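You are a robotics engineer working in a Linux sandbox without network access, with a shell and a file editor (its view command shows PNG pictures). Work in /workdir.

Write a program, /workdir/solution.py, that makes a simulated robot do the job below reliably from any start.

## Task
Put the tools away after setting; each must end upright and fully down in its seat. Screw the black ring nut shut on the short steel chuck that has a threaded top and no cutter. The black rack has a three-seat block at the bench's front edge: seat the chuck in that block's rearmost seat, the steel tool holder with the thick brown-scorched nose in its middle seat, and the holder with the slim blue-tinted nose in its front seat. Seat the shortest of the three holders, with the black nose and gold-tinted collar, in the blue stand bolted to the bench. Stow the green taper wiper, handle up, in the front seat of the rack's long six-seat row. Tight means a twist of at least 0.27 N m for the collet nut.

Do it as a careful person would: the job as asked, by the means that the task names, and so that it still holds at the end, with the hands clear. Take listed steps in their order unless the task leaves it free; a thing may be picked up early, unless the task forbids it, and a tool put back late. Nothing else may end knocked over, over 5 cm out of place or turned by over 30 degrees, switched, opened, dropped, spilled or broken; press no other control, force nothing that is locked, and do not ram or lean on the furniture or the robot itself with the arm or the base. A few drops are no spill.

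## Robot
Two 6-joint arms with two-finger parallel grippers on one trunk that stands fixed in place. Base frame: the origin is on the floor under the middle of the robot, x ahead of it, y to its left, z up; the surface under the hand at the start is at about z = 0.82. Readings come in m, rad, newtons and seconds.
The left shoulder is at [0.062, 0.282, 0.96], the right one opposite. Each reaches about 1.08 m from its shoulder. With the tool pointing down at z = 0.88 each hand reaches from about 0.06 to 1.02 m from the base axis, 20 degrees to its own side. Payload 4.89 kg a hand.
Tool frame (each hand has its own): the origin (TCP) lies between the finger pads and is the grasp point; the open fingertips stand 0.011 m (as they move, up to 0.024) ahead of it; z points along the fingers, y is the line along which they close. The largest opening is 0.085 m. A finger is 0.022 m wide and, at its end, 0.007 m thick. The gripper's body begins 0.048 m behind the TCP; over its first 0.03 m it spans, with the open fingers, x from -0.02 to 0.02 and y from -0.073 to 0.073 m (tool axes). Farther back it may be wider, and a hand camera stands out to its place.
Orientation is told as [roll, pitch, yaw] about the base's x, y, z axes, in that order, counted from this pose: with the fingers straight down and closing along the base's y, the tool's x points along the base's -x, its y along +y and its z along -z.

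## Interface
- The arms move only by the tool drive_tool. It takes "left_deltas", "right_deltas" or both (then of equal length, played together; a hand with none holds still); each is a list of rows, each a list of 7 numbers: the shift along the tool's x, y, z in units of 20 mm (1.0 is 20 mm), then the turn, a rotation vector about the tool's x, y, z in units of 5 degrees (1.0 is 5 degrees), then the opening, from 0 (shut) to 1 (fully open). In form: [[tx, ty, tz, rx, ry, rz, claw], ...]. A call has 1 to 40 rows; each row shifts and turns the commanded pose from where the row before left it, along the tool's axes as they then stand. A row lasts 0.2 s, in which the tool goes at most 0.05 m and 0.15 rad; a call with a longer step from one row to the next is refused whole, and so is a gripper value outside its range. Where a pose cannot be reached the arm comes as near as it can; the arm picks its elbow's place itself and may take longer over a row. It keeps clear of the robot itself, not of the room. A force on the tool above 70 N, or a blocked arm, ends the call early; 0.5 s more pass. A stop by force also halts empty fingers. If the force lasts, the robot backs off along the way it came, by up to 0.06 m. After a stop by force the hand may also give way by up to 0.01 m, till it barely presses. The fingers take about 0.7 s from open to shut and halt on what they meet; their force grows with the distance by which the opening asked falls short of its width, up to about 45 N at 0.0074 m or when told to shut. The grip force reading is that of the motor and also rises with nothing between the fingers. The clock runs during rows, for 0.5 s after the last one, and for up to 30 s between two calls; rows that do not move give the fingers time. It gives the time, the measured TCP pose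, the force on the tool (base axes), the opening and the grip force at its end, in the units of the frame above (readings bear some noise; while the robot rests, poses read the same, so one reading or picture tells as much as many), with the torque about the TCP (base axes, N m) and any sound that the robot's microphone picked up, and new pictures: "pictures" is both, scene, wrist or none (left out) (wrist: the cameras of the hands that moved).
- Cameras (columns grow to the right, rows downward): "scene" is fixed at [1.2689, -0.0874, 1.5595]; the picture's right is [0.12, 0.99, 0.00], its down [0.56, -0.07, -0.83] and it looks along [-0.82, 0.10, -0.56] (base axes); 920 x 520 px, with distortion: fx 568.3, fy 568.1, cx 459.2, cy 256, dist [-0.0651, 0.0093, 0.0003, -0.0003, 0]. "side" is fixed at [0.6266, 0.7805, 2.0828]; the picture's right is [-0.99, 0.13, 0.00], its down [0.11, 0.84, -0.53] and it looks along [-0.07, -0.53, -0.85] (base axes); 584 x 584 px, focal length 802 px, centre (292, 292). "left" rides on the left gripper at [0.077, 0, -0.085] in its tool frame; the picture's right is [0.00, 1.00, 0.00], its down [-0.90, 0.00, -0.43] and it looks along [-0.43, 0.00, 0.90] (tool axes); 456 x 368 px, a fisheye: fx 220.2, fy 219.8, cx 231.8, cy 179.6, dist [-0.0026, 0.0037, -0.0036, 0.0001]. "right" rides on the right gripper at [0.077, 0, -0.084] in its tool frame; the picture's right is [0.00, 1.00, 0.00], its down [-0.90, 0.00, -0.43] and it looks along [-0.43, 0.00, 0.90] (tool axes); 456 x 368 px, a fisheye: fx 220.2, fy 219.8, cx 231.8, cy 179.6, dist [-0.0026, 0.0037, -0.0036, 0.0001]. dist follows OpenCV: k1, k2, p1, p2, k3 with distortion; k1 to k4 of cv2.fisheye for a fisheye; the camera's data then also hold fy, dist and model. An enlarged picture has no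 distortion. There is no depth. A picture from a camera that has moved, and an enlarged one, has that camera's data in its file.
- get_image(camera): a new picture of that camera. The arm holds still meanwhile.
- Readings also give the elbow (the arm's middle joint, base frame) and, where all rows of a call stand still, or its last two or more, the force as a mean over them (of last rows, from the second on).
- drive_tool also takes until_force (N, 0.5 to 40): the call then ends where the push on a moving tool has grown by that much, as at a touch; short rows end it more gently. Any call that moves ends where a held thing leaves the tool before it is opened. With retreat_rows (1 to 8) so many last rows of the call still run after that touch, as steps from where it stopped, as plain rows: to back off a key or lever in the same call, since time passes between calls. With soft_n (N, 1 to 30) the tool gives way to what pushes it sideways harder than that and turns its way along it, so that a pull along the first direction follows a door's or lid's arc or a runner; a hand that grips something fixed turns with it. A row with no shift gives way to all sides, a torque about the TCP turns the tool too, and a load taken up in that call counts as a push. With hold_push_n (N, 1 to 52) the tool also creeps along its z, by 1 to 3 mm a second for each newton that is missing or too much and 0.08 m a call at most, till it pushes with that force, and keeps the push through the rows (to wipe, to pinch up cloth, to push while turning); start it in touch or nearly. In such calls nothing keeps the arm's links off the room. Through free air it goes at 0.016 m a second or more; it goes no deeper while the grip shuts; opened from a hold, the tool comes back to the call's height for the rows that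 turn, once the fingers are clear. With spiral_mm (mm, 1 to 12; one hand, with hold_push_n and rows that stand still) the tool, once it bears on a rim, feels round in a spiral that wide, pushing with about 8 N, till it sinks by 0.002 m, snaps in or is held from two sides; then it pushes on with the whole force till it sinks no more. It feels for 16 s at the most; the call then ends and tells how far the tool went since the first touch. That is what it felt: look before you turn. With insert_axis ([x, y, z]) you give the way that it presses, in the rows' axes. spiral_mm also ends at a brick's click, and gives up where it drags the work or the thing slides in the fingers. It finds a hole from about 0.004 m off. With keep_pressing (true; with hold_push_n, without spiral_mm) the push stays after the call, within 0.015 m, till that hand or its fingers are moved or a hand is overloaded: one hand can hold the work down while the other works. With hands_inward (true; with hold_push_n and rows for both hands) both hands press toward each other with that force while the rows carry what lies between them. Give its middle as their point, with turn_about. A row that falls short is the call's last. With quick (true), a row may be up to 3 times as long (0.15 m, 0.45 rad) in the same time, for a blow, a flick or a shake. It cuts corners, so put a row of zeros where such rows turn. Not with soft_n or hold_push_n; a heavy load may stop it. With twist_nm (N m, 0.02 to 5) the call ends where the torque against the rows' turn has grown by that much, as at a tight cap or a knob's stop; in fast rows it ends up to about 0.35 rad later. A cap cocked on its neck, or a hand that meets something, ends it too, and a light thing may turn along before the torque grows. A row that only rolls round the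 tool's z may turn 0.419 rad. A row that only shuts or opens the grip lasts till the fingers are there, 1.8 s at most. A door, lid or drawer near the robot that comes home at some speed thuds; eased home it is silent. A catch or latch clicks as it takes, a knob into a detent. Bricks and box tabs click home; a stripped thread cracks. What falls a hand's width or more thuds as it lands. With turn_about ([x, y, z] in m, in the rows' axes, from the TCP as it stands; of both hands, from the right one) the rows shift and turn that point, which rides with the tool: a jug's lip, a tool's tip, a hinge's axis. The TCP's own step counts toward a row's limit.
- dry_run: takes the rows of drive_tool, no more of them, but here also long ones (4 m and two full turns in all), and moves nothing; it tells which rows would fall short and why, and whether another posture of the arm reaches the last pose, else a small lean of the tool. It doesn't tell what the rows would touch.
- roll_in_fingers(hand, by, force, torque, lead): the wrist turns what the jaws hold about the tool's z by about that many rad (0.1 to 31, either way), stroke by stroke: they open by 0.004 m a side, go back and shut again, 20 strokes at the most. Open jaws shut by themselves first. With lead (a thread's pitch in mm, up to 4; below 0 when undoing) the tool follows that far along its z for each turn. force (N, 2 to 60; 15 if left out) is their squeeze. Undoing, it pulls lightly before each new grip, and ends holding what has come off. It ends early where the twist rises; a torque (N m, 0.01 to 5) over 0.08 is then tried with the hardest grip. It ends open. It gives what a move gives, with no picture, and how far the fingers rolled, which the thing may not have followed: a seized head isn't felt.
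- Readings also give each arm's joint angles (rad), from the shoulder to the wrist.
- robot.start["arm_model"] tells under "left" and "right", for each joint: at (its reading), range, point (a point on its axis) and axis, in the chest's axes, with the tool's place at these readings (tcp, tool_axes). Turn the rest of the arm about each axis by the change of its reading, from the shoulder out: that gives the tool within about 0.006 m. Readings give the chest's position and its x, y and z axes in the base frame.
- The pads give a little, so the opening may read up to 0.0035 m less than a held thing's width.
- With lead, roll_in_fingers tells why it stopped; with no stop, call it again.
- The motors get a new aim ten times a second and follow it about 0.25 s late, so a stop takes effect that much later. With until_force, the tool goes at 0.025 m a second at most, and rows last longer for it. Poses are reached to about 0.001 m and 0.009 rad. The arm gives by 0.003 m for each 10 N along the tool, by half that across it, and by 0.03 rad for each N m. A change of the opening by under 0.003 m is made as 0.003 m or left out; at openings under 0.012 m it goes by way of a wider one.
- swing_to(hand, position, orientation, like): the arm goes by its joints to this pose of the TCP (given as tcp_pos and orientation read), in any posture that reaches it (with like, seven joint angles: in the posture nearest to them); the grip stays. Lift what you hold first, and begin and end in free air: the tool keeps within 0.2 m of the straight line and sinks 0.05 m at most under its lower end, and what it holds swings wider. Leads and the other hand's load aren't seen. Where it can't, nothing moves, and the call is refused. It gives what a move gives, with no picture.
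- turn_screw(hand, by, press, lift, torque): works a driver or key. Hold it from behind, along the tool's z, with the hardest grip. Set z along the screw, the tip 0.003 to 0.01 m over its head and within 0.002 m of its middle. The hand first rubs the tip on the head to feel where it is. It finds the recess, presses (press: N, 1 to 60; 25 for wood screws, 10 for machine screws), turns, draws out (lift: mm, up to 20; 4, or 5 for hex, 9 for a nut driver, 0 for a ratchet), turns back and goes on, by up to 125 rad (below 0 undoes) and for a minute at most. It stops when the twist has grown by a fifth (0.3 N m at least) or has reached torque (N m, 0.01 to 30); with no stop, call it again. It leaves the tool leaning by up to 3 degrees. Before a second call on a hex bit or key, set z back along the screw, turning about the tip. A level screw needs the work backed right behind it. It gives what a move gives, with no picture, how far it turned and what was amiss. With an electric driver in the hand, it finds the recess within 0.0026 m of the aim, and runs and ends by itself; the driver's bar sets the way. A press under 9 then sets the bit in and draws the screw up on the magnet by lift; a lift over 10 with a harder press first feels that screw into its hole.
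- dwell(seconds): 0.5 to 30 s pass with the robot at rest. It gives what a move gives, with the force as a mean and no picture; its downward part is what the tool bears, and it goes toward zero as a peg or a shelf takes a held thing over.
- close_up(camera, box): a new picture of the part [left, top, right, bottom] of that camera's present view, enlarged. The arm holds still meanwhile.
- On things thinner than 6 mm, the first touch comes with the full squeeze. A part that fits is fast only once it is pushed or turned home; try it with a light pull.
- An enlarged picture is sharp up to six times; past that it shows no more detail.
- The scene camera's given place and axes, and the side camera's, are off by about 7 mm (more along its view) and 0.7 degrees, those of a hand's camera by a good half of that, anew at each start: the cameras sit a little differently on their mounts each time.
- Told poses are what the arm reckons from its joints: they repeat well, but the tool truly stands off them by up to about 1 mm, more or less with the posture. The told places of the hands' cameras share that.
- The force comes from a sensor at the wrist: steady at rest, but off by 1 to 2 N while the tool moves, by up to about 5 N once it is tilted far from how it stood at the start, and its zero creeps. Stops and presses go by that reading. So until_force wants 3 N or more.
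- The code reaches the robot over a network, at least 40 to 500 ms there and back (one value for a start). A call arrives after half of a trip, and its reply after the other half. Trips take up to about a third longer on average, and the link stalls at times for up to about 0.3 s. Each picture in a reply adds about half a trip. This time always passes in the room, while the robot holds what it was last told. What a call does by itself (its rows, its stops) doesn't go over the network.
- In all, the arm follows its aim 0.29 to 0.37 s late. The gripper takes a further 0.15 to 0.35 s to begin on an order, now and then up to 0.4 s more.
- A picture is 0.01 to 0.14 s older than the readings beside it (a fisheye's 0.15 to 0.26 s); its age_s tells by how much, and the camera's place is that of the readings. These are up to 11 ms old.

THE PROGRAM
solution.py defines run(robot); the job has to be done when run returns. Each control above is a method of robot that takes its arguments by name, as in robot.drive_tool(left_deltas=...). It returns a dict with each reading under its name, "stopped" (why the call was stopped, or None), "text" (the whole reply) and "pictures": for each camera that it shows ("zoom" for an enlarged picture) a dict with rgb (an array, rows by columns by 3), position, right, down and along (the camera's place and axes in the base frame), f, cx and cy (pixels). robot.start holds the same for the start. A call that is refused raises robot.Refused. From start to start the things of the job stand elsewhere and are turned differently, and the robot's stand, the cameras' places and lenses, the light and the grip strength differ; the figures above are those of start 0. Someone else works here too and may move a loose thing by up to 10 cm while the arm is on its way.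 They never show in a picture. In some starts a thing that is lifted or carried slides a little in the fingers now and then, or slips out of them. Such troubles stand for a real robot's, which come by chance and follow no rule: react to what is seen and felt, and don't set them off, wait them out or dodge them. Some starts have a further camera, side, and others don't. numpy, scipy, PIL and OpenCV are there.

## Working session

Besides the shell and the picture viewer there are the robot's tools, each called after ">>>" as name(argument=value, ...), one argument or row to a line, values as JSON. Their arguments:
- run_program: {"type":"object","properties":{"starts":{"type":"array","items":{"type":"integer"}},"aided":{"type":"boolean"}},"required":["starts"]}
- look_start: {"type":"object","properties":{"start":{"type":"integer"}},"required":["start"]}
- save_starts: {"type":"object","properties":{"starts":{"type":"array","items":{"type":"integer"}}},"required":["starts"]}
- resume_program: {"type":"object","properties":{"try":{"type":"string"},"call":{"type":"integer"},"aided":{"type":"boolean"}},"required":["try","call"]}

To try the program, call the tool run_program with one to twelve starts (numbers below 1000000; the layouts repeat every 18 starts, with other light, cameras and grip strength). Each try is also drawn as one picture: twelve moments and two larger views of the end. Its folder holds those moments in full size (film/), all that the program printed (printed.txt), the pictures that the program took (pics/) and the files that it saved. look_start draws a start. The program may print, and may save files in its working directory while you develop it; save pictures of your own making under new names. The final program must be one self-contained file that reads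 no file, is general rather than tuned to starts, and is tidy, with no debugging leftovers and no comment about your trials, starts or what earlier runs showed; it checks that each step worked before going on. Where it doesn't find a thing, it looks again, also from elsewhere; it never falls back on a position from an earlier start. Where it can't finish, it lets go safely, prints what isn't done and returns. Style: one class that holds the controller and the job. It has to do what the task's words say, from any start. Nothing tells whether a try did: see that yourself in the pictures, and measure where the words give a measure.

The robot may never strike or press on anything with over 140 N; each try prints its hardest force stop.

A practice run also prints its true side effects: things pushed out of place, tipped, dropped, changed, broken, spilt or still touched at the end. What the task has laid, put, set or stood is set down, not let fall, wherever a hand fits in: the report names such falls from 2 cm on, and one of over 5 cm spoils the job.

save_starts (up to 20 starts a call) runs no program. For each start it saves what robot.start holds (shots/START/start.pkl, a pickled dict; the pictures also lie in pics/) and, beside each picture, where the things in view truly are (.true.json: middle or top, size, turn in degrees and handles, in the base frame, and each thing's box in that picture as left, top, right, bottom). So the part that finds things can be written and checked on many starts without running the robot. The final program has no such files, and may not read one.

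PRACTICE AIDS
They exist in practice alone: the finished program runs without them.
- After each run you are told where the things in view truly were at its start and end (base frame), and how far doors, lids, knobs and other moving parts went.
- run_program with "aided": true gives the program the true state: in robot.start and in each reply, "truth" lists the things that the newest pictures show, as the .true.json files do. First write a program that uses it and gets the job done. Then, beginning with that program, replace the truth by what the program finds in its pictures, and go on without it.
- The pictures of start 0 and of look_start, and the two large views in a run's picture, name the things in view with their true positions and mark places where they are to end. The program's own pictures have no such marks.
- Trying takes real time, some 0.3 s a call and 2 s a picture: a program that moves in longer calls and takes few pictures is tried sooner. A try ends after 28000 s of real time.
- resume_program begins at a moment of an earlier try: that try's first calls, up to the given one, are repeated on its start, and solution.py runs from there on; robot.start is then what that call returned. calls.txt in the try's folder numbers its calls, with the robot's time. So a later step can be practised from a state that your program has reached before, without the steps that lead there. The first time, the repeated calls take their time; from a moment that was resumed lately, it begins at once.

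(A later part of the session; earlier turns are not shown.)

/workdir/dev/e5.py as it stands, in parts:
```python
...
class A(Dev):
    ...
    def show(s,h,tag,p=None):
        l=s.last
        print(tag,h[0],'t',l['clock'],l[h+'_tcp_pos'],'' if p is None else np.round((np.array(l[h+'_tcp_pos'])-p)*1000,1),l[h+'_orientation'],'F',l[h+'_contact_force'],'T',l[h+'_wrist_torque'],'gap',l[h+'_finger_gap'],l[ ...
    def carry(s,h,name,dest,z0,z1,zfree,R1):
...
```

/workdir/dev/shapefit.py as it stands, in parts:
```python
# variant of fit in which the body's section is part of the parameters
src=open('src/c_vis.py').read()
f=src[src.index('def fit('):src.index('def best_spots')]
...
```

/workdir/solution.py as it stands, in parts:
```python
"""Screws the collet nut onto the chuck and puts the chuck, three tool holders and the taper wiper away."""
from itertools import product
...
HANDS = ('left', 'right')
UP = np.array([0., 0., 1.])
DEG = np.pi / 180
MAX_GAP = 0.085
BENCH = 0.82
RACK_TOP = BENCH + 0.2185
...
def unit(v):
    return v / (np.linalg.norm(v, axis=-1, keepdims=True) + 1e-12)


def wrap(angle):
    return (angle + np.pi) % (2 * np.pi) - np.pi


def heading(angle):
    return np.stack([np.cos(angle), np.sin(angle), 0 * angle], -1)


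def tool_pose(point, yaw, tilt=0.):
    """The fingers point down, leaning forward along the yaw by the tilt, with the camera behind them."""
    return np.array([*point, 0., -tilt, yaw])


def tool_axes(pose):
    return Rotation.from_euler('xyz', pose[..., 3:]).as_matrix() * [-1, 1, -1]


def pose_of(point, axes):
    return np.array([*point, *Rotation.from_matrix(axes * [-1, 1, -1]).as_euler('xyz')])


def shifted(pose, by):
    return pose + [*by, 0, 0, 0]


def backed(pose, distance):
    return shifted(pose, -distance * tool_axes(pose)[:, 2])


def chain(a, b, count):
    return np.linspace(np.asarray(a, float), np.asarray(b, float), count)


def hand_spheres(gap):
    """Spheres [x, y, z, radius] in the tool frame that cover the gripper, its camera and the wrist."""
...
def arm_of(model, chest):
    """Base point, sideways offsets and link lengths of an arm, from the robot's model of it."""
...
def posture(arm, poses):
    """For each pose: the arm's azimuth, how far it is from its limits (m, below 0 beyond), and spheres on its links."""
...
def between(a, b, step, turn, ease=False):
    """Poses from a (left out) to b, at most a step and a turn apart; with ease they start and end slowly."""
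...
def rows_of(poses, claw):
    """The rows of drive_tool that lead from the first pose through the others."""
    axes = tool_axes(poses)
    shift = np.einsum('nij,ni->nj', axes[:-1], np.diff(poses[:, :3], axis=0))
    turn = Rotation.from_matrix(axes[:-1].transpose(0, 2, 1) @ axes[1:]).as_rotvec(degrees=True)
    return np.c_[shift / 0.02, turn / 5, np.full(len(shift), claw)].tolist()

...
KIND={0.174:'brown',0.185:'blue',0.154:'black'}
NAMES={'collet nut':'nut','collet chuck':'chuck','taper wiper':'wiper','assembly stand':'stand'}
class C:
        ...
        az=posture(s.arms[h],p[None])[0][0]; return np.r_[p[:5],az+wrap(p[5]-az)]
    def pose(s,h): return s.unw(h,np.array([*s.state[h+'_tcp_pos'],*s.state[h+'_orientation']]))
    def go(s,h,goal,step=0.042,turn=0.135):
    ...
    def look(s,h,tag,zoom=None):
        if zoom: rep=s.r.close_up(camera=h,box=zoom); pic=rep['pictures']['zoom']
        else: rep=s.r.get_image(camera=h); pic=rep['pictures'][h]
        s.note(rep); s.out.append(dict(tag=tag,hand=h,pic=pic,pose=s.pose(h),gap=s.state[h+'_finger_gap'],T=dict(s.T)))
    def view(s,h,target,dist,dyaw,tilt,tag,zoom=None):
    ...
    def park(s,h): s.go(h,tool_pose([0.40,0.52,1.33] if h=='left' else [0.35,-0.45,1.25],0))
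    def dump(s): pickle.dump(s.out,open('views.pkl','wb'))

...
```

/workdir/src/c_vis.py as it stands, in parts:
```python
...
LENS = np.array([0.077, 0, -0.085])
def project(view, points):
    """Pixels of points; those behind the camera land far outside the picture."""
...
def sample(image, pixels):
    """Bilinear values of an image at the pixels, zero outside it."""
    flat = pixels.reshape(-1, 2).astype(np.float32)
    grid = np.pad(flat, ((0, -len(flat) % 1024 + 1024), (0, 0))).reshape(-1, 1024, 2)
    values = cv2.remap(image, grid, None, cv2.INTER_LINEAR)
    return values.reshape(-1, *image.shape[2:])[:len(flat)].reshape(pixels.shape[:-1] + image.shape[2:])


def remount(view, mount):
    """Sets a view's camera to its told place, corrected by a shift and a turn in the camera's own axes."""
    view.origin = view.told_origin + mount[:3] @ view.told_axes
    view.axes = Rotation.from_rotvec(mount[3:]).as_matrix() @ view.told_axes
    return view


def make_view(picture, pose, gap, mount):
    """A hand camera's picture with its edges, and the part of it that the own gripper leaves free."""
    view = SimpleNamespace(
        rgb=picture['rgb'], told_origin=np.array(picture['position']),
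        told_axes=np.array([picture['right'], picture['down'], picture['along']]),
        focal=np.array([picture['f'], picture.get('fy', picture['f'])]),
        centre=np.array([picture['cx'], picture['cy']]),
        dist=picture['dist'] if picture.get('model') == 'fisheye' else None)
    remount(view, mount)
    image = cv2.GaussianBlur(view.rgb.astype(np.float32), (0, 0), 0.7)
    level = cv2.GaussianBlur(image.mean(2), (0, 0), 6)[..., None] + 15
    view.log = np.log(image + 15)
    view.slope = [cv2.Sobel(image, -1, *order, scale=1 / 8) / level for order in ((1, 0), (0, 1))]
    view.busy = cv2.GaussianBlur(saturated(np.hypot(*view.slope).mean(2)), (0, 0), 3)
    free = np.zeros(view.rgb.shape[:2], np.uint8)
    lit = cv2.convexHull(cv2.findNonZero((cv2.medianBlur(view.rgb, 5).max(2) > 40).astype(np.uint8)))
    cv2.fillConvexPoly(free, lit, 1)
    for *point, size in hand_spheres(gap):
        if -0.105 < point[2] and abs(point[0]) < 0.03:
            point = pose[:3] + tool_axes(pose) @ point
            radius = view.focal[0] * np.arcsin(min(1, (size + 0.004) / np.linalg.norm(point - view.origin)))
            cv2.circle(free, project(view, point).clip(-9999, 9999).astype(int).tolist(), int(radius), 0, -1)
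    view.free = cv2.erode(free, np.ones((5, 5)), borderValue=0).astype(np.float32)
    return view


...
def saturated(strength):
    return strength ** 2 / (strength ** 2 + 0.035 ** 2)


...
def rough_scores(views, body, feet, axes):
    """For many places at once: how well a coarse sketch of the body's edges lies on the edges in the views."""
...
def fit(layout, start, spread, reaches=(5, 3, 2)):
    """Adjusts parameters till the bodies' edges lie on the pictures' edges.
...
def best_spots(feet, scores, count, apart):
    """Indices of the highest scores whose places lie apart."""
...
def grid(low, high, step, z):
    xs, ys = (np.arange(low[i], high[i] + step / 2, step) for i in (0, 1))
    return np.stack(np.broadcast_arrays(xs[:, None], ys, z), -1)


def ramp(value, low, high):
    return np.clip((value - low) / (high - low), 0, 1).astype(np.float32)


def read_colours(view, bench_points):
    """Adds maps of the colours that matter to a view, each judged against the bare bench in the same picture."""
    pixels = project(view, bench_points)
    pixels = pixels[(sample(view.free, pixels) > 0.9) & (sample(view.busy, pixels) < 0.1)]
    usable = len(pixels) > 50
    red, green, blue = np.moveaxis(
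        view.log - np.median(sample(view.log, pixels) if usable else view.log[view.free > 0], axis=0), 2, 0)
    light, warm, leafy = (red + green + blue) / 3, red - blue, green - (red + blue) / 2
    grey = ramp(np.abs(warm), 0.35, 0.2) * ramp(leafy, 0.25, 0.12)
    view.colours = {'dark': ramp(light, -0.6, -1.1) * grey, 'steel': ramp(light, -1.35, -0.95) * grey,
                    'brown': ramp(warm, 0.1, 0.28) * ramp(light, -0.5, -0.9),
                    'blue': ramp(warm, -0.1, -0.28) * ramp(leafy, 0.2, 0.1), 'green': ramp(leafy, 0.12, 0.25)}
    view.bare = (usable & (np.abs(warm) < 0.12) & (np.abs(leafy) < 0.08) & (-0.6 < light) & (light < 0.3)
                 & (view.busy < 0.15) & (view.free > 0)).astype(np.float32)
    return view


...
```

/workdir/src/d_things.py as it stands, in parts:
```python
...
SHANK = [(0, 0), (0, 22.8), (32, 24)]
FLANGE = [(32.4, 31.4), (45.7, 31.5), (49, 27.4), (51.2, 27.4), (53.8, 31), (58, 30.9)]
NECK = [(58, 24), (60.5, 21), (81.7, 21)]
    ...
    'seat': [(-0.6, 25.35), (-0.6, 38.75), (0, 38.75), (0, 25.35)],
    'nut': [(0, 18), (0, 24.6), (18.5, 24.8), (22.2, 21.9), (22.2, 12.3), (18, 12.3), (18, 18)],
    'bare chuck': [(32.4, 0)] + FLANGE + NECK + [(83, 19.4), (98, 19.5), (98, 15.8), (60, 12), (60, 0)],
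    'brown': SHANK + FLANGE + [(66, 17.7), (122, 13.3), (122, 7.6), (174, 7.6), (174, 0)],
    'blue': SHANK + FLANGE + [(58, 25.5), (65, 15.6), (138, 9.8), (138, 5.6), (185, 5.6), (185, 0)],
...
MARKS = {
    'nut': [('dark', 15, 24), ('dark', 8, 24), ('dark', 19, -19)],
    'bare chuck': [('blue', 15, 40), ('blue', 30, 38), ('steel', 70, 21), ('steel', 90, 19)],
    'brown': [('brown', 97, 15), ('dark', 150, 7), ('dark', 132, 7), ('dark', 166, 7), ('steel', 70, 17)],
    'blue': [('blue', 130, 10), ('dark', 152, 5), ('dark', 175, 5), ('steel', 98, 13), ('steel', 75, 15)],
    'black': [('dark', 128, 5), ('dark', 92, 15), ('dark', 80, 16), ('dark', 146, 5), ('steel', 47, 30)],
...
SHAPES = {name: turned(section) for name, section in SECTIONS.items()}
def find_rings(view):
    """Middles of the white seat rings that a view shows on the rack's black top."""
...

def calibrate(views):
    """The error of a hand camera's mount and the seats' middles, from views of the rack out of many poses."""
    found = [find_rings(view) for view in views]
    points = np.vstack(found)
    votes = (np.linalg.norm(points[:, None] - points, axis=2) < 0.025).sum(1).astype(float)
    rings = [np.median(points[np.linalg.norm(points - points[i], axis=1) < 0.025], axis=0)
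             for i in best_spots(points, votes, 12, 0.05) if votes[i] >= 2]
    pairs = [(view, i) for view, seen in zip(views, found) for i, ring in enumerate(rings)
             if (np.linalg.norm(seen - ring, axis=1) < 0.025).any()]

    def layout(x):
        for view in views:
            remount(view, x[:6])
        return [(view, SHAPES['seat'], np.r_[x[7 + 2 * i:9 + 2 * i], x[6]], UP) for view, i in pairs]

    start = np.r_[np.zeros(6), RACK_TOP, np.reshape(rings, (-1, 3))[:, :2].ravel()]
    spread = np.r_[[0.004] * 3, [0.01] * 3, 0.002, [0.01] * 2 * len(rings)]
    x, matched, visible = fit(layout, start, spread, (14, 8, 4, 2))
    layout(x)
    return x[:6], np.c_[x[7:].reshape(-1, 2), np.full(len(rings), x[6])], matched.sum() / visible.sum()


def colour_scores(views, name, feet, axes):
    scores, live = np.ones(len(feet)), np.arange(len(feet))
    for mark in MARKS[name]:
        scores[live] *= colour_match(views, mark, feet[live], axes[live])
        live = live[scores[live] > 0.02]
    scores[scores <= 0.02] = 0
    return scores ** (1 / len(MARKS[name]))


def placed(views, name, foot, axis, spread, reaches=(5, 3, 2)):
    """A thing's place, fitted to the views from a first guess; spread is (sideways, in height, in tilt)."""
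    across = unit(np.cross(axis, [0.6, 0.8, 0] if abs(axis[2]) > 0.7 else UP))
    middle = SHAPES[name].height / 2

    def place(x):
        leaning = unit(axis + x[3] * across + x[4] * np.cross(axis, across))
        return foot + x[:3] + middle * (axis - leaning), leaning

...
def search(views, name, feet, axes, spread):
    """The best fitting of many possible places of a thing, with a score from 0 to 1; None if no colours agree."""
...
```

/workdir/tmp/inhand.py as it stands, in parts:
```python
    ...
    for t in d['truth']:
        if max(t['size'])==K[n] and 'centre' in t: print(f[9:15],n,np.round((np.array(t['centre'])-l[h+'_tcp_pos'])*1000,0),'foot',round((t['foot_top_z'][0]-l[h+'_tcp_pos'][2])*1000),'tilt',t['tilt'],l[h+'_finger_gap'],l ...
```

View /workdir/tmp/m.png

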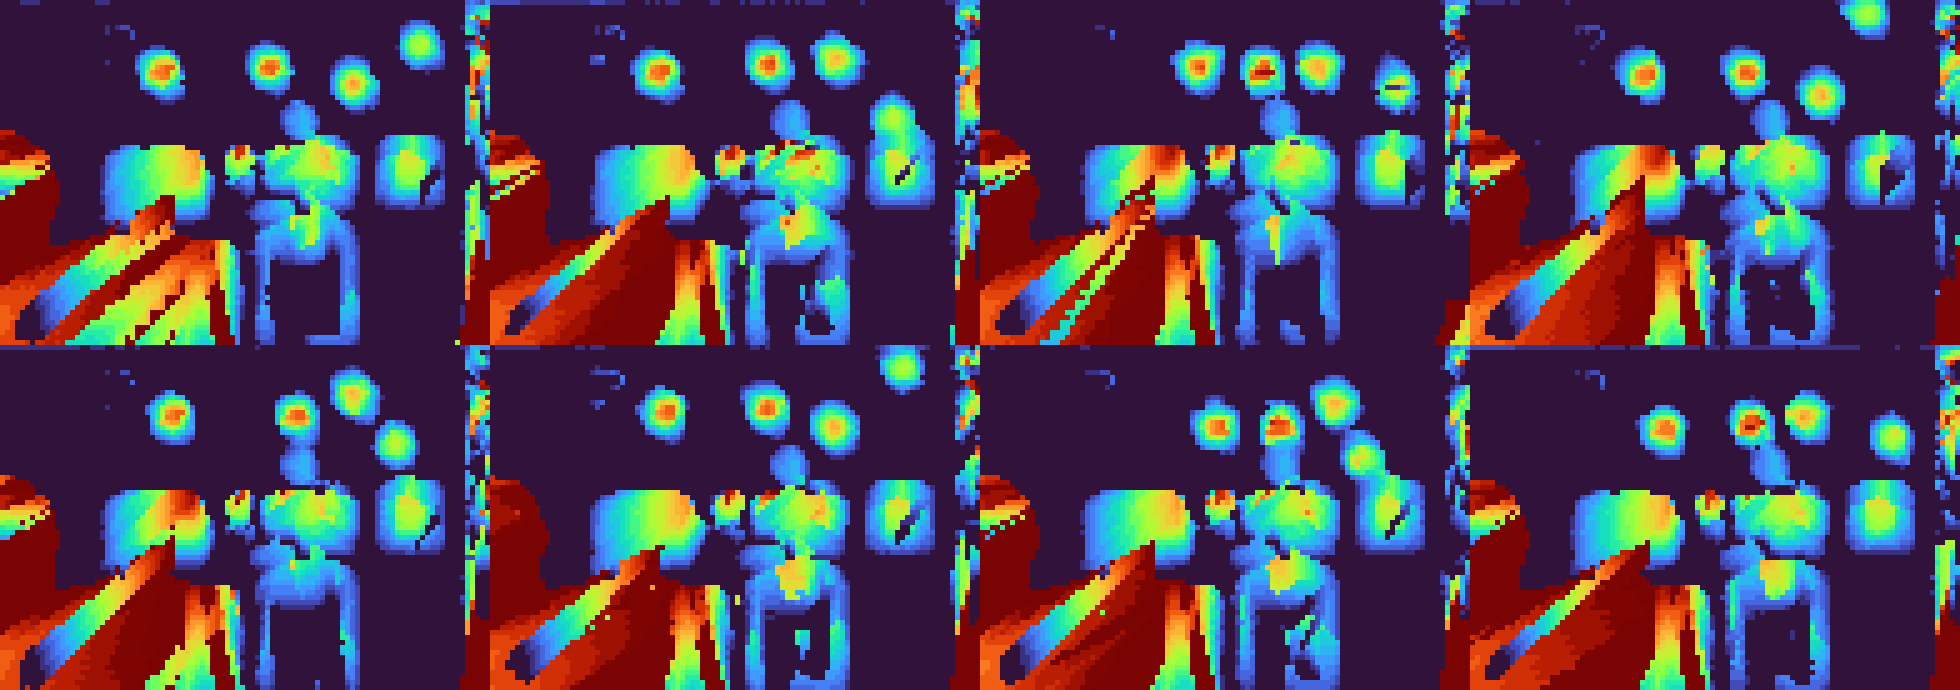

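```bash
cd /workdir; python - <<'E'
s=open('src/c_vis.py').read()
s=s.replace("saturated(np.hypot(*view.slope).mean(2)), (0, 0), 3)","saturated(np.hypot(*view.slope).mean(2)), (0, 0), 2)").replace("(view.busy < 0.15)","(view.busy < 0.2)")
s=s.replace("        rgb=picture['rgb'], told_origin","        rgb=picture['rgb'], pose=pose, told_origin")
open('src/c_vis.py','w').write(s)

s=open('src/d_things.py').read()
s=s.replace("""    'brown': SHANK""","""    'chuck': SHANK + FLANGE + NECK + [(83, 21), (83, 24.6), (101.5, 24.8), (105.2, 21.9), (105.2, 12.3), (60, 12), (60, 0)],
    'brown': SHANK""")
s=s.replace("""    'nut': [(0, 18)""","""    'stand': [(-21, 25.4), (-21, 40.5), (-1.5, 40.5), (0, 39), (0, 25.4)],
    'nut': [(0, 18)""")
s=s.replace("""[('dark', 15, 24), ('dark', 8, 24), ('dark', 19, -19)],""","""[('dark', 15, 24), ('dark', 8, 24), ('dark', 19, -19), ('steel', 3, 40), ('steel', 19, -42)],
    'chuck': [('dark', 96, 24), ('dark', 88, 24), ('steel', 70, 21), ('steel', 47, 30), ('steel', 38, 31)],""")
old=s[s.index("def calibrate"):s.index("def colour_scores")]
new='''def calibrate(views):
    """The error of a hand camera's mount and the seats' middles, from views of the rack out of many poses."""
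    found = [find_rings(view) for view in views]
    points = np.vstack(found)
    votes = (np.linalg.norm(points[:, None] - points, axis=2) < 0.025).sum(1).astype(float)
    rings = np.array([np.median(points[np.linalg.norm(points - points[i], axis=1) < 0.025], axis=0)
                      for i in best_spots(points, votes, 12, 0.05)])
    pairs = [(view, i) for view, seen in zip(views, found) for i, ring in enumerate(rings)
             if (np.linalg.norm(seen - ring, axis=1) < 0.025).any()]

    def layout(x):
        for view in views:
            remount(view, x[:6])
        return [(view, SHAPES['seat'], np.r_[x[7 + 2 * i:9 + 2 * i], x[6]], UP) for view, i in pairs]

    x = np.r_[np.zeros(6), RACK_TOP, rings.reshape(-1, 3)[:, :2].ravel()]
    spread = np.r_[[0.004] * 3, [0.01] * 3, 0.002, [0.01] * 2 * len(rings)]
    for reaches in ((14, 8, 4), (3, 2)):
        if len(pairs) < 8:
            return np.zeros(6), np.zeros((0, 3))
        x, matched, visible = fit(layout, x, spread, reaches)
        pairs = [pair for pair, good in zip(pairs, matched > 0.55 * visible) if good]
    layout(x)
    return x[:6], np.array([[*x[7 + 2 * i:9 + 2 * i], x[6]] for i in {i for _, i in pairs}]).reshape(-1, 3)


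def seat_rows(rings):
    """The rings as rows, each from its front seat backward, from the robot's right to its left."""
    rows = []
    for ring in sorted(rings, key=lambda ring: ring[0]):
        row = next((row for row in rows if abs(ring[1] - row[-1][1]) < 0.035), None)
        if row is None:
            rows.append([ring])
        elif ring[0] - row[-1][0] < 0.15:
            row.append(ring)
    return sorted((row for row in rows if len(row) > 1), key=lambda row: row[0][1])


'''
s=s.replace(old,new)
s+='''

def width_at(name, height):
    section = SHAPES[name].section
    outside = section[:section[:, 0].argmax() + 1]
    return 2 * np.interp(height, outside[:, 0], outside[:, 1])


def drop_to(name, axes):
    """How far the body's lowest point lies under its foot point, for each of these axes."""
    height, radius = SHAPES[name].section.T
    rise = axes[..., 2:]
    return (radius * np.sqrt(np.maximum(1 - rise ** 2, 0)) - height * rise).max(-1)


def skin(name, foot, axis):
    """Points about 8 mm apart on a thing's surface."""
    across = unit(np.cross(axis, [0.6, 0.8, 0] if abs(axis[2]) > 0.7 else UP))
    section = SHAPES[name].section
    points = []
    for a, b in zip(section, section[1:]):
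        for height, radius in chain(a, b, int(np.linalg.norm(b - a) / 0.008) + 2)[1:]:
            ring = heading(np.linspace(0, 2 * np.pi, int(radius * 800) + 1, False))
            points.append(foot + (radius * ring + height * UP) @ [across, np.cross(axis, across), axis])
    return np.vstack(points)


def lean_of(axis):
    """The shortest turn from upright to this axis, as a rotation vector."""
    return unit(np.cross(UP, axis) + [1e-9, 0, 0]) * np.arccos(np.clip(axis[2], -1, 1))
'''
open('src/d_things.py','w').write(s)
E
cat > src/e_class.py <<'E'


# ---------------------------------------------------------------- the job

HOLDERS = ('brown', 'blue', 'black')
WORDS = {'nut': 'the collet nut', 'bare chuck': 'the chuck', 'chuck': 'the chuck', 'brown': 'the brown-nosed holder',
         'blue': 'the blue-nosed holder', 'black': 'the black-nosed holder', 'wiper': 'the taper wiper'}
# Where a thing is gripped: height over its foot (m), and the leans of the tool (degrees) that clear its top.
GRIPS = {'nut': (0.022, [0]), 'chuck': (0.090, [0, 15, 30]), 'brown': (0.100, [45]), 'blue': (0.117, [45]),
         'black': (0.084, [45]), 'wiper': (0.092, [0, 15, 30, 45])}
PARKED = {'left': tool_pose([0.40, 0.52, 1.33], 0), 'right': tool_pose([0.35, -0.45, 1.25], 0)}
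SEAT_DEPTH = 0.031
STAND_TOP = BENCH + 0.044
NUT_ON_THREAD, NUT_SHUT = 0.086, 0.083      # the nut's foot over the chuck's, before and after screwing
TIGHT = 0.45                                # N m, well over the 0.27 asked for
FREE, CARRY, CREEP = (0.042, 0.14), (0.022, 0.08), (0.004, 0.03)        # metres and radians a row
FOUND = 0.2
TRIES = 6


class ToolStower:
    """Drives the robot and does the job. A step that fails raises RuntimeError and is tried again from a new look."""

    def __init__(self, robot):
        self.robot = robot
        self.state = robot.start
        self.arms = {hand: arm_of(self.state['arm_model'][hand], self.state['chest position']) for hand in HANDS}
        self.hand = 'right'             # the hand at work; the other one is parked
        self.claw = dict.fromkeys(HANDS, 1.)
        self.mount = dict.fromkeys(HANDS, np.zeros(6))
        self.held = None                # the gripped thing, with its place in the tool frame
        self.things = {}                # name -> place of the things that are not in the hand
        self.seats = {}                 # name -> middle of the rim of the seat that it belongs in
        self.stowed = set()
        self.front = None               # the rack's front seat, from which the work area is measured out
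        self.cells = self.heights = np.zeros(0)
        self.fixtures = np.zeros((1, 3))
        self.obstacles = cKDTree(self.fixtures)

    # ------------------------------------------------------------ readings

    @property
    def arm(self):
        return self.arms[self.hand]

    @property
    def pose(self):
        return self.unwound(np.r_[self.state[self.hand + '_tcp_pos'], self.state[self.hand + '_orientation']])

    @property
    def gap(self):
        return self.state[self.hand + '_finger_gap']

    @property
    def lift_force(self):
        return self.state[self.hand + '_contact_force'][2]

    @property
    def twist(self):
        return self.state[self.hand + '_wrist_torque'][2]

    def unwound(self, pose):
        """The pose with its yaw counted the way round that the wrist can turn."""
        azimuth = posture(self.arm, pose[None])[0][0]
        return np.r_[pose[:5], azimuth + wrap(pose[5] - azimuth)]

    def held_place(self, pose=None):
        pose = self.pose if pose is None else pose
        axes = tool_axes(pose)
        return pose[:3] + axes @ self.held.foot, axes @ self.held.axis

    def note_held(self, thing):
        axes = tool_axes(self.pose)
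        self.held = SimpleNamespace(name=thing.name, foot=(thing.foot - self.pose[:3]) @ axes, axis=thing.axis @ axes)

    def pose_holding(self, foot, turn=0.):
        """The pose that holds the gripped thing upright at this foot point, turned about the vertical."""
        axes = Rotation.from_rotvec([turn * UP, -lean_of(self.held_place()[1])]).as_matrix()
        axes = axes[0] @ axes[1] @ tool_axes(self.pose)
        return pose_of(foot - axes @ self.held.foot, axes)

    # ------------------------------------------------------------ keeping clear

    def map_obstacles(self):
        """Gathers the rack, the clutter on the bench and the job's things into one cloud of points."""
        levels = np.arange(0.005, 0.4, 0.01)
        heights = cv2.erode(self.heights, np.ones((3, 3))).ravel()
        clutter = (self.cells.reshape(-1, 1, 3) + levels[:, None] * UP)[levels < heights[:, None]]
        things = [skin(thing.name, thing.foot, thing.axis) for thing in self.things.values()]
        self.obstacles = cKDTree(np.vstack([self.fixtures, clutter, *things]))

    def room(self, poses, gap=None, hand=None, loaded=True):
        """For each pose: how far (m, up to 0.04) each part of arm, hand and load stays from all that is known."""
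        spheres = hand_spheres(self.claw[self.hand] * MAX_GAP if gap is None else gap)
        if self.held and loaded:
            load = skin(self.held.name, self.held.foot, self.held.axis)[::5]
            spheres = np.vstack([hand_spheres(self.gap), np.c_[load, np.zeros(len(load))]])
        _, spare, links = posture(self.arms[hand or self.hand], poses)
        centres = np.hstack([poses[:, None, :3] + spheres[:, :3] @ tool_axes(poses).transpose(0, 2, 1), links[..., :3]])
        distance = np.minimum(self.obstacles.query(centres, distance_upper_bound=0.11)[0], centres[..., 2] - BENCH + 0.004)
        room = np.minimum(distance - np.r_[spheres[:, 3], links[0, :, 3]], 0.04)
        return np.where(spare[:, None] < 0, -1, room), spare

    def awkwardness(self, poses, gap=None, hand=None, loaded=False):
        """A cost for each pose that grows near obstacles and near the arm's limits; infinite if it can't be taken."""
        room, spare = self.room(poses, gap, hand, loaded)
        tight = ramp(room, 0.03, 0) ** 3
        cost = 4 * tight.max(1) + 0.1 * tight.sum(1) + 2 * ramp(spare, 0.05, 0) + ramp(spare, 0.2, 0)
        return np.where(room.min(1) < 0.001, np.inf, cost)

    def route(self, goal):
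        """The corners of the shortest of some simple ways to the goal that keeps clear."""
        start = self.pose
        ways = [[start, goal]]
        for rise, pull in product((0, 0.02, 0.05, 0.08, 0.12, 0.16, 0.22, 0.3), (0, 0.06, 0.15)):
            top = max(start[2], goal[2]) + rise
            above = [shifted(np.r_[end[:2], top, end[3:]], pull * unit((self.arm.base - end[:3]) * [1, 1, 0]))
                     for end in (start, goal)]
            ways += [[start, *above, goal], [start, above[0], goal], [start, above[1], goal]]
        best, least = None, np.inf
        for way in sorted(ways, key=lambda way: np.linalg.norm(np.diff(way, axis=0)[:, :3], axis=1).sum()):
            poses = np.vstack([start] + [between(a, b, 0.015, 0.15) for a, b in zip(way, way[1:])])
            room = self.room(poses)[0].min(1)
            wanted = np.minimum.reduce([np.full(len(poses), 0.025)] + [
                room[end] + 0.1 * np.linalg.norm(poses[:, :3] - poses[end, :3], axis=1) - 0.002 for end in (0, -1)])
            lack = (wanted - room).max()
            if lack <= 0:
                return way[1:]
            if lack < least and room[1:].min() > min(room[0], 0.003) - 0.002:
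                best, least = way[1:], lack
        if best is None:
            raise RuntimeError('no clear way for the arm')
        return best

    # ------------------------------------------------------------ moving

    def drive(self, rows, **options):
        """Plays rows with the working hand; tells whether they were stopped."""
        for first in range(0, len(rows), 40):
            self.state = self.robot.drive_tool(**{self.hand + '_deltas': rows[first:first + 40]}, **options)
            if self.state['stopped']:
                break
        if self.held and self.gap < width_at(self.held.name, -self.held.foot @ self.held.axis) - 0.009:
            raise RuntimeError(WORDS[self.held.name] + ' slipped in the fingers')
        return bool(self.state['stopped'])

    def still(self, count=1):
        return [[0., 0., 0., 0., 0., 0., self.claw[self.hand]]] * count

    def move(self, *corners, pace=None):
        """Goes straight from corner to corner, easing in and out of each leg."""
        pace = pace or (CARRY if self.held else FREE)
        corners = [self.pose] + [self.unwound(corner) for corner in corners]
        calls = [[]]
        for a, b in zip(corners, corners[1:]):
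            rows = rows_of(np.vstack([a, between(a, b, *pace, ease=True)]), self.claw[self.hand])
            if len(calls[-1]) + len(rows) > 39:
                calls.append([])
            calls[-1] += rows
        calls[-1] += self.still()
        for rows in calls:
            if self.drive(rows):
                raise RuntimeError('a move was stopped: ' + self.state['stopped'])
        if np.linalg.norm((self.pose - corners[-1]) * [1, 1, 1, 0.2, 0.2, 0.2]) > 0.03:
            raise RuntimeError('the arm fell short of a pose')

    def settle(self, goal):
        """Goes straight to a pose and takes up what error is left."""
        goal = self.unwound(goal)
        for _ in range(3):
            if np.linalg.norm((self.pose - goal) * [1, 1, 1, 0.1, 0.1, 0.05]) > 0.0009:
                self.move(goal)

    def travel(self, goal):
        self.move(*self.route(self.unwound(goal)))

    def feel(self, goal, force, pace=CREEP):
        """Creeps straight toward a pose; tells whether a touch ended the move."""
        poses = np.vstack([self.pose, between(self.pose, self.unwound(goal), *pace)])
        return self.drive(rows_of(poses, self.claw[self.hand]), until_force=force)

    def set_gap(self, gap):
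        self.claw[self.hand] = float(min(gap / MAX_GAP, 1))
        if gap > 0:
            self.held = None
        self.drive(self.still())

    def take_hand(self, hand):
        if hand != self.hand:
            self.park()
            self.hand = hand

    def park(self):
        if np.linalg.norm(self.pose[:3] - PARKED[self.hand][:3]) > 0.02:
            self.travel(PARKED[self.hand])

    # ------------------------------------------------------------ looking

    def look(self):
        picture = self.robot.get_image(camera=self.hand)['pictures'][self.hand]
        view = make_view(picture, self.pose, self.gap, self.mount[self.hand])
        if self.front is not None:
            read_colours(view, self.area(0.01, (-0.06, -0.8), (0.4, -0.1)))
        return view

    def area(self, step, low=(-0.1, -0.95), high=(0.6, -0.03)):
        """Points on the bench beside the rack."""
        return grid(self.front[:2] + low, self.front[:2] + high, step, BENCH).reshape(-1, 3)

    def look_from(self, pose):
        """A view from this pose, or from the nearest that the arm can take; none if there is no such."""
        inward = unit((self.arm.base - pose[:3]) * [1, 1, 0])
        poses = np.array([shifted(pose, pull * inward + rise * UP)
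                          for rise in (0, 0.05, 0.1) for pull in (0, 0.02, 0.04, 0.07, 0.1, 0.14, 0.18, 0.23, -0.06)])
        room, spare = self.room(poses)
        good = (room.min(1) > 0.025) & (spare > 0.02)
        if not good.any():
            return []
        self.travel(poses[good.argmax()])
        return [self.look()]

    def aimed(self, target, distance, turn, tilt):
        """The pose whose camera sees the target over the fingers; the turn is counted from the arm's direction."""
        out = target - self.arm.base
        yaw = np.arctan2(out[1], out[0]) + turn * DEG
        axes = tool_axes(tool_pose(target, yaw, tilt * DEG))
        return tool_pose(target - axes @ (LENS + distance * unit(np.array([-0.2, 0, 1]))), yaw, tilt * DEG)

    def look_around(self, target, count=2, distance=0.3):
        """Views of a point from different sides."""
        poses = np.array([self.unwound(self.aimed(target, distance, turn, tilt))
                          for turn in range(-150, 151, 25) for tilt in (5, 20, 35)])
        eyes = poses[:, :3] + tool_axes(poses) @ LENS
        sight = self.obstacles.query(target + np.linspace(0.3, 0.9, 16)[:, None, None] * (eyes - target))[0].min(0)
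        cost = self.awkwardness(poses) + 3 * ramp(sight, 0.035, 0.01) + np.abs(poses[:, 4] + 20 * DEG)
        views = []
        while len(views) < count and np.isfinite(cost).any():
            best = np.argmin(cost + 0.3 * np.abs(poses[:, 5] - self.pose[5]))
            self.travel(poses[best])
            views.append(self.look())
            cost = cost + 6 * ramp(np.linalg.norm(eyes - eyes[best], axis=1), 0.2, 0.05)
        self.carve(views)
        return views

    def overview(self, far=False):
        """Views of the whole work area, or of its far part."""
        self.take_hand('right')
        self.set_gap(MAX_GAP)
        stations = ([(0.2, -0.7, 20), (0.25, -0.42, 20), (0.22, -0.2, 25), (0.1, -0.3, 40)] if far else
                    [(0.1, -0.23, 0), (0.14, -0.43, 0), (0.12, -0.66, 0), (-0.07, -0.58, 20), (-0.07, -0.28, 20)])
        views = [view for x, y, tilt in stations
                 for view in self.look_from(tool_pose(self.front + [x, y, 0.17], 0, tilt * DEG))]
        self.carve(views)
        return views

    def carve(self, views):
        if self.heights.size and views:
            heights = carve(views, self.cells.reshape(-1, 3)).reshape(self.heights.shape)
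            self.heights = np.minimum(self.heights, heights)

    def find_upright(self, views, name, feet):
        thing = search(views, name, feet, UP + 0 * feet, (0.005, 1e-4, 1e-4))
        return thing if thing and thing.score > FOUND else None

    def find_anyhow(self, views, name, points):
        """A thing that stands or lies on the bench near these points, or sits in or on a seat."""
        rims = np.array(list(self.seats.values()))
        feet = np.vstack([points, *(grid(rim - 0.02, rim + 0.02, 0.003, rim[2] - depth).reshape(-1, 3)
                                    for rim in rims for depth in (0, SEAT_DEPTH))])
        upright = search(views, name, feet, UP + 0 * feet, (0.005, 0.002, 0.03))
        if upright and upright.score > 1.5 * FOUND and name != 'nut':
            return upright
        tilts = {'nut': (90, 180)}.get(name, (72, 81, 90, 99))
        axes = np.array([np.sin(tilt * DEG) * heading(turn * DEG) + np.cos(tilt * DEG) * UP
                         for tilt in tilts for turn in np.arange(0, 360, 6 if tilt < 180 else 360)])
        height = MARKS[name][0][1] / 1000
        rest = drop_to(name, axes)
        likely = np.zeros(len(points))
        for level in np.linspace((rest + height * axes[:, 2]).min(), (rest + height * axes[:, 2]).max(), 4):
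            spots = points + level * UP
            likely = np.maximum(likely, np.mean(
                [sample(view.colours[MARKS[name][0][0]], project(view, spots)) for view in views], axis=0))
        points = points[likely > 0.3]
        feet = (points[:, None] - height * axes * [1, 1, 0] + rest[:, None] * UP).reshape(-1, 3)
        lying = search(views, name, feet, np.tile(axes, (len(points), 1)), (0.008, 0.008, 0.15))
        best = max(filter(None, (upright, lying)), key=lambda thing: thing.score, default=None)
        return best if best and best.score > FOUND else None

    def locate(self, name, near):
        """Finds a thing from close by, starting where it was last seen and widening the search if it isn't there."""
        for far in (False, True, False, None):
            for _ in range(2):
                views = self.look_around(near)
                if len(views) < 2:
                    self.take_hand(HANDS[self.hand == 'left'])
                    views = self.look_around(near)
                around = grid(near - 0.17, near + 0.17, 0.003, BENCH).reshape(-1, 3)
                thing = self.find_anyhow(views, name, around)
                if not thing:
                    break
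                self.things[name] = thing
                self.follow_others(views, name)
                middle = thing.foot + thing.axis * SHAPES[name].height / 2
                moved, near = np.linalg.norm(middle - near), middle
                if moved < 0.06:
                    return thing
            if far is not None:
                views = self.overview(far)
                self.follow_others(views, name)
                thing = self.find_anyhow(views, name, self.area(0.004))
                near = thing.foot + thing.axis * SHAPES[name].height / 2 if thing else near
        raise RuntimeError(WORDS[name] + ' was not found')

    def follow_others(self, views, name):
        """Notes where the other loose things in these views stand now."""
        for other, thing in self.things.items():
            if other != name and thing.foot[2] < BENCH + 0.005 and thing.axis[2] > 0.9:
                feet = grid(thing.foot - 0.12, thing.foot + 0.12, 0.004, BENCH).reshape(-1, 3)
                now = self.find_upright(views, other, feet)
                if now and now.score > 1.3 * FOUND and np.linalg.norm(now.foot - thing.foot) > 0.008:
                    self.things[other] = now
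        self.map_obstacles()

    def look_at_held(self):
        """Measures how the gripped thing sits in the fingers now; gives the view."""
        view = self.look()
        pose, name = self.pose, self.held.name
        closing = tool_axes(pose)[:, 1]
        foot, axis = self.held_place()
        slide, swing = (part.ravel() for part in np.meshgrid(np.arange(-0.04, 0.011, 0.001), np.arange(-20, 20.1, 0.6)))
        turns = Rotation.from_rotvec(swing[:, None] * DEG * closing)
        feet, axes = pose[:3] + turns.apply(foot - pose[:3] + slide[:, None] * axis), turns.apply(axis)
        scores = rough_scores([view], SHAPES[name], feet, axes) - 2 * np.abs(slide) - 0.004 * np.abs(swing)
        across = np.cross(closing, axis)

        def place(x):
            turn = Rotation.from_rotvec(x[1] * closing + x[4] * across)
            return pose[:3] + turn.apply(foot - pose[:3] + x[0] * axis) + x[2] * across + x[3] * closing, turn.apply(axis)

        results = []
        for i in best_spots(feet, scores, 5, 0.003):
            x, matched, visible = fit(lambda x: [(view, SHAPES[name], *place(x))], [slide[i], swing[i] * DEG, 0, 0, 0],
                                      [0.004, 0.05, 0.001, 0.0006, 0.006], (6, 3, 2))
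            results.append((matched[0] / (visible[0] + 20) - 2 * abs(x[0]) - 0.2 * abs(x[1]), *x))
        score, *x = max(results)
        if score > 0.15:
            foot, axis = place(x)
            self.note_held(SimpleNamespace(name=name, foot=foot, axis=axis))
        return view

    # ------------------------------------------------------------ learning the bench

    def find_rack(self):
        """A first idea of where the rack's front is."""
        views = [make_view(self.state['pictures'][hand], np.r_[self.state[hand + '_tcp_pos'],
                           self.state[hand + '_orientation']], MAX_GAP, self.mount[hand]) for hand in HANDS]
        self.take_hand('left')
        for x, y in ((0.45, 0.3), (0.5, 0.15), (0.55, 0.45), (0.3, 0.3), (0.6, 0.3)):
            for view in views:
                rows = seat_rows(find_rings(view))
                if len(rows) > 1:
                    return rows[0][0]
            views = self.look_from(tool_pose([x, y, 1.32], 0))
        raise RuntimeError('the rack was not found')

    def measure_rack(self, target, stations):
        """Calibrates the working hand's camera on the rack's rings; gives the short and the long row of seats."""
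        views = []
        for further in (0, 0.05, 0.1):
            for turn, tilt, distance in stations:
                views += self.look_from(self.aimed(target + [further, 0, 0], distance + further, turn, tilt))
            self.mount[self.hand], rings = calibrate(views)
            rows = seat_rows(rings)
            if len(rows) > 1 and len(rows[0]) == 3 and abs(rows[0][0][0] - rows[1][0][0]) < 0.05:
                return views, rows[0], rows[1]
        raise RuntimeError("the rack's seats were not made out")

    def survey(self):
        """Finds the seats, the things of the job and whatever else stands on the bench."""
        front = self.find_rack()
        self.fixtures = grid(front - 0.06, front + [0.7, 0.22, 0], 0.015, RACK_TOP).reshape(-1, 3)
        self.obstacles = cKDTree(self.fixtures)
        views, block, row = self.measure_rack(front + [0.09, 0.02, 0], [
            (0, 0, 0.3), (-110, 0, 0.24), (-60, 30, 0.28), (0, 40, 0.25), (50, -20, 0.28), (120, 0, 0.24)])
        self.seats = {'chuck': block[2], 'wiper': row[0]}
        self.take_hand('right')
        more, block, _ = self.measure_rack(block[0], [
            (120, 0, 0.26), (50, 10, 0.28), (0, 30, 0.3), (0, 45, 0.25), (-60, 25, 0.26), (-110, 0, 0.26)])
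        self.seats.update(blue=block[0], brown=block[1])
        self.front = block[0]
        self.fixtures = np.vstack([grid(self.front - [0.05, 0.044, 0], self.front + [0.7, 0.2, 0], 0.012, z).reshape(-1, 3)
                                   for z in np.arange(self.front[2], BENCH, -0.015)])
        self.obstacles = cKDTree(self.fixtures)
        views = [read_colours(view, self.area(0.01)) for view in views + more]

        seen = []
        for far in (False, True, False):
            seen = seen[-5:] + self.overview(far)
            views += seen
            for name in {'bare chuck', 'nut', 'wiper', *HOLDERS} - set(self.things):
                sunk = STAND_TOP - SEAT_DEPTH - BENCH if name == 'bare chuck' else 0
                thing = self.find_upright(seen, name, self.area(0.004) + sunk * UP)
                if thing:
                    self.things[name] = thing
            if len(self.things) == 6:
                break
        if 'bare chuck' not in self.things:
            raise RuntimeError('the stand with the chuck was not found')
        stand = self.seats['black'] = np.r_[self.things['bare chuck'].foot[:2], STAND_TOP]
        plate = grid(stand - 0.056, stand + 0.056, 0.008, BENCH + 0.014).reshape(-1, 3)
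        self.fixtures = np.vstack([self.fixtures, plate, skin('stand', stand, UP)])

        self.cells = grid(self.front[:2] - [0.07, 1], self.front[:2] + [0.6, -0.05], 0.01, BENCH)
        self.heights = np.full(self.cells.shape[:2], 0.4)
        self.carve(views)
        for thing in self.things.values():
            reach = {'nut': 0.05, 'bare chuck': 0.09}.get(thing.name, 0.062)
            self.heights[np.linalg.norm(self.cells[..., :2] - thing.foot[:2], axis=2) < reach] = 0
        self.map_obstacles()
E
cat > src/f_job.py <<'E'

    # ------------------------------------------------------------ taking and putting down

    def grasp_poses(self, thing, height, tilt, turns):
        """Poses that grip a thing at a height on its axis, leaning from the axis by the tilt, from various sides."""
        lean = Rotation.from_rotvec(lean_of(thing.axis)).as_matrix()
        axes = [lean @ tool_axes(tool_pose(UP, turn, tilt * DEG)) for turn in turns]
        short = 0.004 * np.sin(abs(tilt) * DEG) / np.sin(45 * DEG)
        return np.array([pose_of(thing.foot + height * thing.axis - short * a[:, 2], a) for a in axes])

    def approach_cost(self, hand, poses, gap, standoff=0.1):
        """The cost of coming to each pose along the fingers, or of leaving it that way."""
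        along = np.pad(tool_axes(poses)[:, :, 2], ((0, 0), (0, 3)))
        return np.max([self.awkwardness(poses - back * along, gap, hand) for back in chain(0, standoff, 4)], axis=0)

    def placing_cost(self, hand, poses, gap):
        """The cost of lowering a thing from above to each pose and leaving it there."""
        above = self.awkwardness(poses + [0, 0, 0.06, 0, 0, 0], gap, hand)
        return np.maximum(above, self.approach_cost(hand, poses, gap))

    def opening(self, name, height):
        return min(width_at(name, height) + 0.024, MAX_GAP)

    def plan_grasp(self, thing, goal):
        """Hand, pose and opening that take an upright thing, best also fit to put it with its foot at the goal."""
        height, tilts = GRIPS[thing.name]
        gap = self.opening(thing.name, height)
        turns = np.arange(0, 360, 10) * DEG
        there = SimpleNamespace(foot=goal, axis=UP)
        options = []
        for hand, tilt in product(HANDS, tilts):
            poses = self.grasp_poses(thing, height, tilt, turns)
            cost = self.approach_cost(hand, poses, gap) + 0.02 * tilt + 0.5 * (hand != self.hand)
            then = self.placing_cost(hand, self.grasp_poses(there, height, tilt, turns), gap).min()
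            options.append((cost.min() + min(then, 100), hand, poses[cost.argmin()]))
        cost, hand, pose = min(options, key=lambda option: option[0])
        if not np.isfinite(cost):
            raise RuntimeError('no room to grip ' + WORDS[thing.name])
        return hand, pose, gap

    def recheck(self, thing, limit):
        """Looks whether a thing is still where it was; gives how far a new fit puts it from there."""
        view = self.look()
        lying = thing.axis[2] < 0.99 or thing.foot[2] > BENCH + 0.02
        now = placed([view], thing.name, thing.foot, thing.axis,
                     (0.001, 0.001, 0.01) if lying else (0.003, 1e-4, 1e-4), (8, 4, 2))
        colours = colour_scores([view], thing.name, now.foot[None], now.axis[None])[0]
        shift = now.foot - thing.foot
        if now.edges < FOUND or np.linalg.norm(shift) > limit or colours * now.edges < 0.6 * FOUND:
            raise RuntimeError(WORDS[thing.name] + ' has moved')
        thing.foot, thing.axis = now.foot, now.axis
        return shift

    def grasp(self, thing, hand, pose, gap):
        """Comes to a thing along the fingers, looking on the way, and shuts the fingers on it."""
        self.take_hand(hand)
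        self.set_gap(gap)
        self.travel(backed(pose, 0.1))
        pose = shifted(pose, self.recheck(thing, 0.007))
        self.settle(backed(pose, 0.045))
        pose = shifted(pose, self.recheck(thing, 0.004))
        if self.feel(pose, 7):
            raise RuntimeError('the hand met something on its way to ' + WORDS[thing.name])
        self.settle(pose)
        self.set_gap(0)
        axes = tool_axes(self.pose)
        height = (self.pose[:3] - thing.foot) @ thing.axis
        if abs(self.gap - width_at(thing.name, height + 0.002)) > 0.006:
            raise RuntimeError('the fingers missed ' + WORDS[thing.name])
        thing.foot = thing.foot + axes[:, 1] * ((self.pose[:3] - thing.foot - height * thing.axis) @ axes[:, 1])
        self.note_held(self.things.pop(thing.name))
        self.map_obstacles()

    def take(self, name, goal):
        """Finds a thing, takes it and lifts it clear. Tells whether it was upright; if not, it is stood up instead."""
        thing = self.things.get(name)
        if thing and name == 'chuck' and np.linalg.norm(thing.foot - self.floor('black')) < 0.006:
            clear = SEAT_DEPTH + 0.02
        else:
            near = thing.foot + thing.axis * SHAPES[name].height / 2 if thing else self.front + [0.1, -0.4, -0.17]
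            thing = self.locate(name, near)
            sunk = [rim[2] - thing.foot[2] for rim in self.seats.values() if np.linalg.norm(rim - thing.foot) < 0.04]
            clear = max(sunk, default=0) + 0.02
        if thing.axis[2] < np.cos(25 * DEG):
            self.stand_up(thing)
            return False
        self.grasp(thing, *self.plan_grasp(thing, goal))
        self.move(shifted(self.pose, clear * UP), pace=(0.008, 0.05))
        return True

    def release(self):
        """Opens the fingers and draws them back from what they held."""
        if self.held:
            foot, axis = self.held_place()
            self.things[self.held.name] = SimpleNamespace(name=self.held.name, foot=foot, axis=axis)
        self.set_gap(max(self.gap + 0.024, 0.05))
        self.move(backed(self.pose, 0.1), pace=CARRY)
        self.map_obstacles()

    def bring_over(self, foot, hover):
        """Carries the held thing, upright, to over a foot point. Tells whether the hand can put it there."""
        turns = np.arange(-180, 180, 10) * DEG
        poses = np.array([self.unwound(self.pose_holding(foot, turn)) for turn in turns])
        cost = self.placing_cost(self.hand, poses, self.gap + 0.024) + 0.3 * np.abs(poses[:, 5] - self.pose[5])
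        if not np.isfinite(cost).any():
            return False
        self.travel(shifted(poses[cost.argmin()], hover * UP))
        return True

    def set_aside(self):
        """Stands the held thing on a free spot of the bench that both hands reach."""
        spots = self.area(0.015, (0, -0.65), (0.2, -0.13))
        room = np.min([self.obstacles.query(spots + z * UP)[0] for z in (0.02, 0.06, 0.1)], axis=0)
        foot = self.held_place()[0]
        cost = (np.linalg.norm((spots - foot)[:, :2], axis=1) + 8 * np.maximum(0.09 - room, 0)
                + 3 * np.maximum(np.linalg.norm((spots - self.arms['left'].base)[:, :2], axis=1) - 0.8, 0))
        for i in best_spots(spots, -cost, 8, 0.05):
            if room[i] > 0.045 and self.bring_over(spots[i], 0.02):
                self.look_at_held()
                self.settle(self.pose_holding(spots[i] + 0.012 * UP))
                self.feel(shifted(self.pose, -0.08 * UP), 5 if self.held.name in ('nut', 'wiper') else 12)
                return self.release()
        raise RuntimeError('no free spot for ' + WORDS[self.held.name])

    def stand_up(self, thing):
        raise RuntimeError('lying')

    def let_go(self):
        """After a mishap: puts down what is still in the fingers and draws the hand back into free air."""
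        if self.held and self.gap > 0.004:
            self.feel(shifted(self.pose, -0.3 * UP), 6)
        self.release()

    # ------------------------------------------------------------ seating

    def floor(self, name):
        return self.seats[name] - SEAT_DEPTH * UP

    def insert(self, name):
        """Lowers the held thing into its seat, and lets go only once it is all the way down."""
        rim = self.seats[name]
        shape = SHAPES['stand' if name == 'black' else 'seat']
        for attempt in range(5):
            view = self.look_at_held()
            x, matched, visible = fit(lambda x: [(view, shape, x, UP)], rim, [0.002, 0.002, 0.0005], (5, 3, 2))
            aim = x if matched[0] > 0.15 * visible[0] and np.linalg.norm(x - rim) < 0.005 else rim
            ahead = unit(tool_axes(self.pose)[:, 0] * [1, 1, 0])
            aim = aim + (0, 0, 0.003, -0.003, 0)[attempt] * ahead
            self.settle(self.pose_holding(aim + 0.01 * UP))
            self.feel(shifted(self.pose, -(SEAT_DEPTH + 0.025) * UP), 8 if name == 'wiper' else 14)
            if self.held_place()[0][2] > self.floor(name)[2] + 0.003:
                self.look_at_held()
            depth = rim[2] - self.held_place()[0][2]
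            if depth > SEAT_DEPTH - 0.004:
                return self.release()
            self.move(shifted(self.pose, (depth + 0.02) * UP))
        raise RuntimeError(WORDS[name] + ' did not go down into its seat')

    def is_seated(self, name, views):
        thing = placed(views, name, self.floor(name), UP, (0.001, 0.004, 0.02), (8, 4, 2))
        self.things[name] = thing
        colours = colour_scores(views, name, thing.foot[None], thing.axis[None])[0]
        return (thing.edges * colours > 0.6 * FOUND and np.linalg.norm(thing.foot - self.floor(name)) < 0.005
                and thing.axis[2] > np.cos(4 * DEG))

    def stow(self, name):
        if not self.take(name, self.floor(name)):
            return False
        if not self.bring_over(self.floor(name), SEAT_DEPTH + 0.022):
            self.set_aside()
            return False
        self.insert(name)
        return self.is_seated(name, [self.look()])

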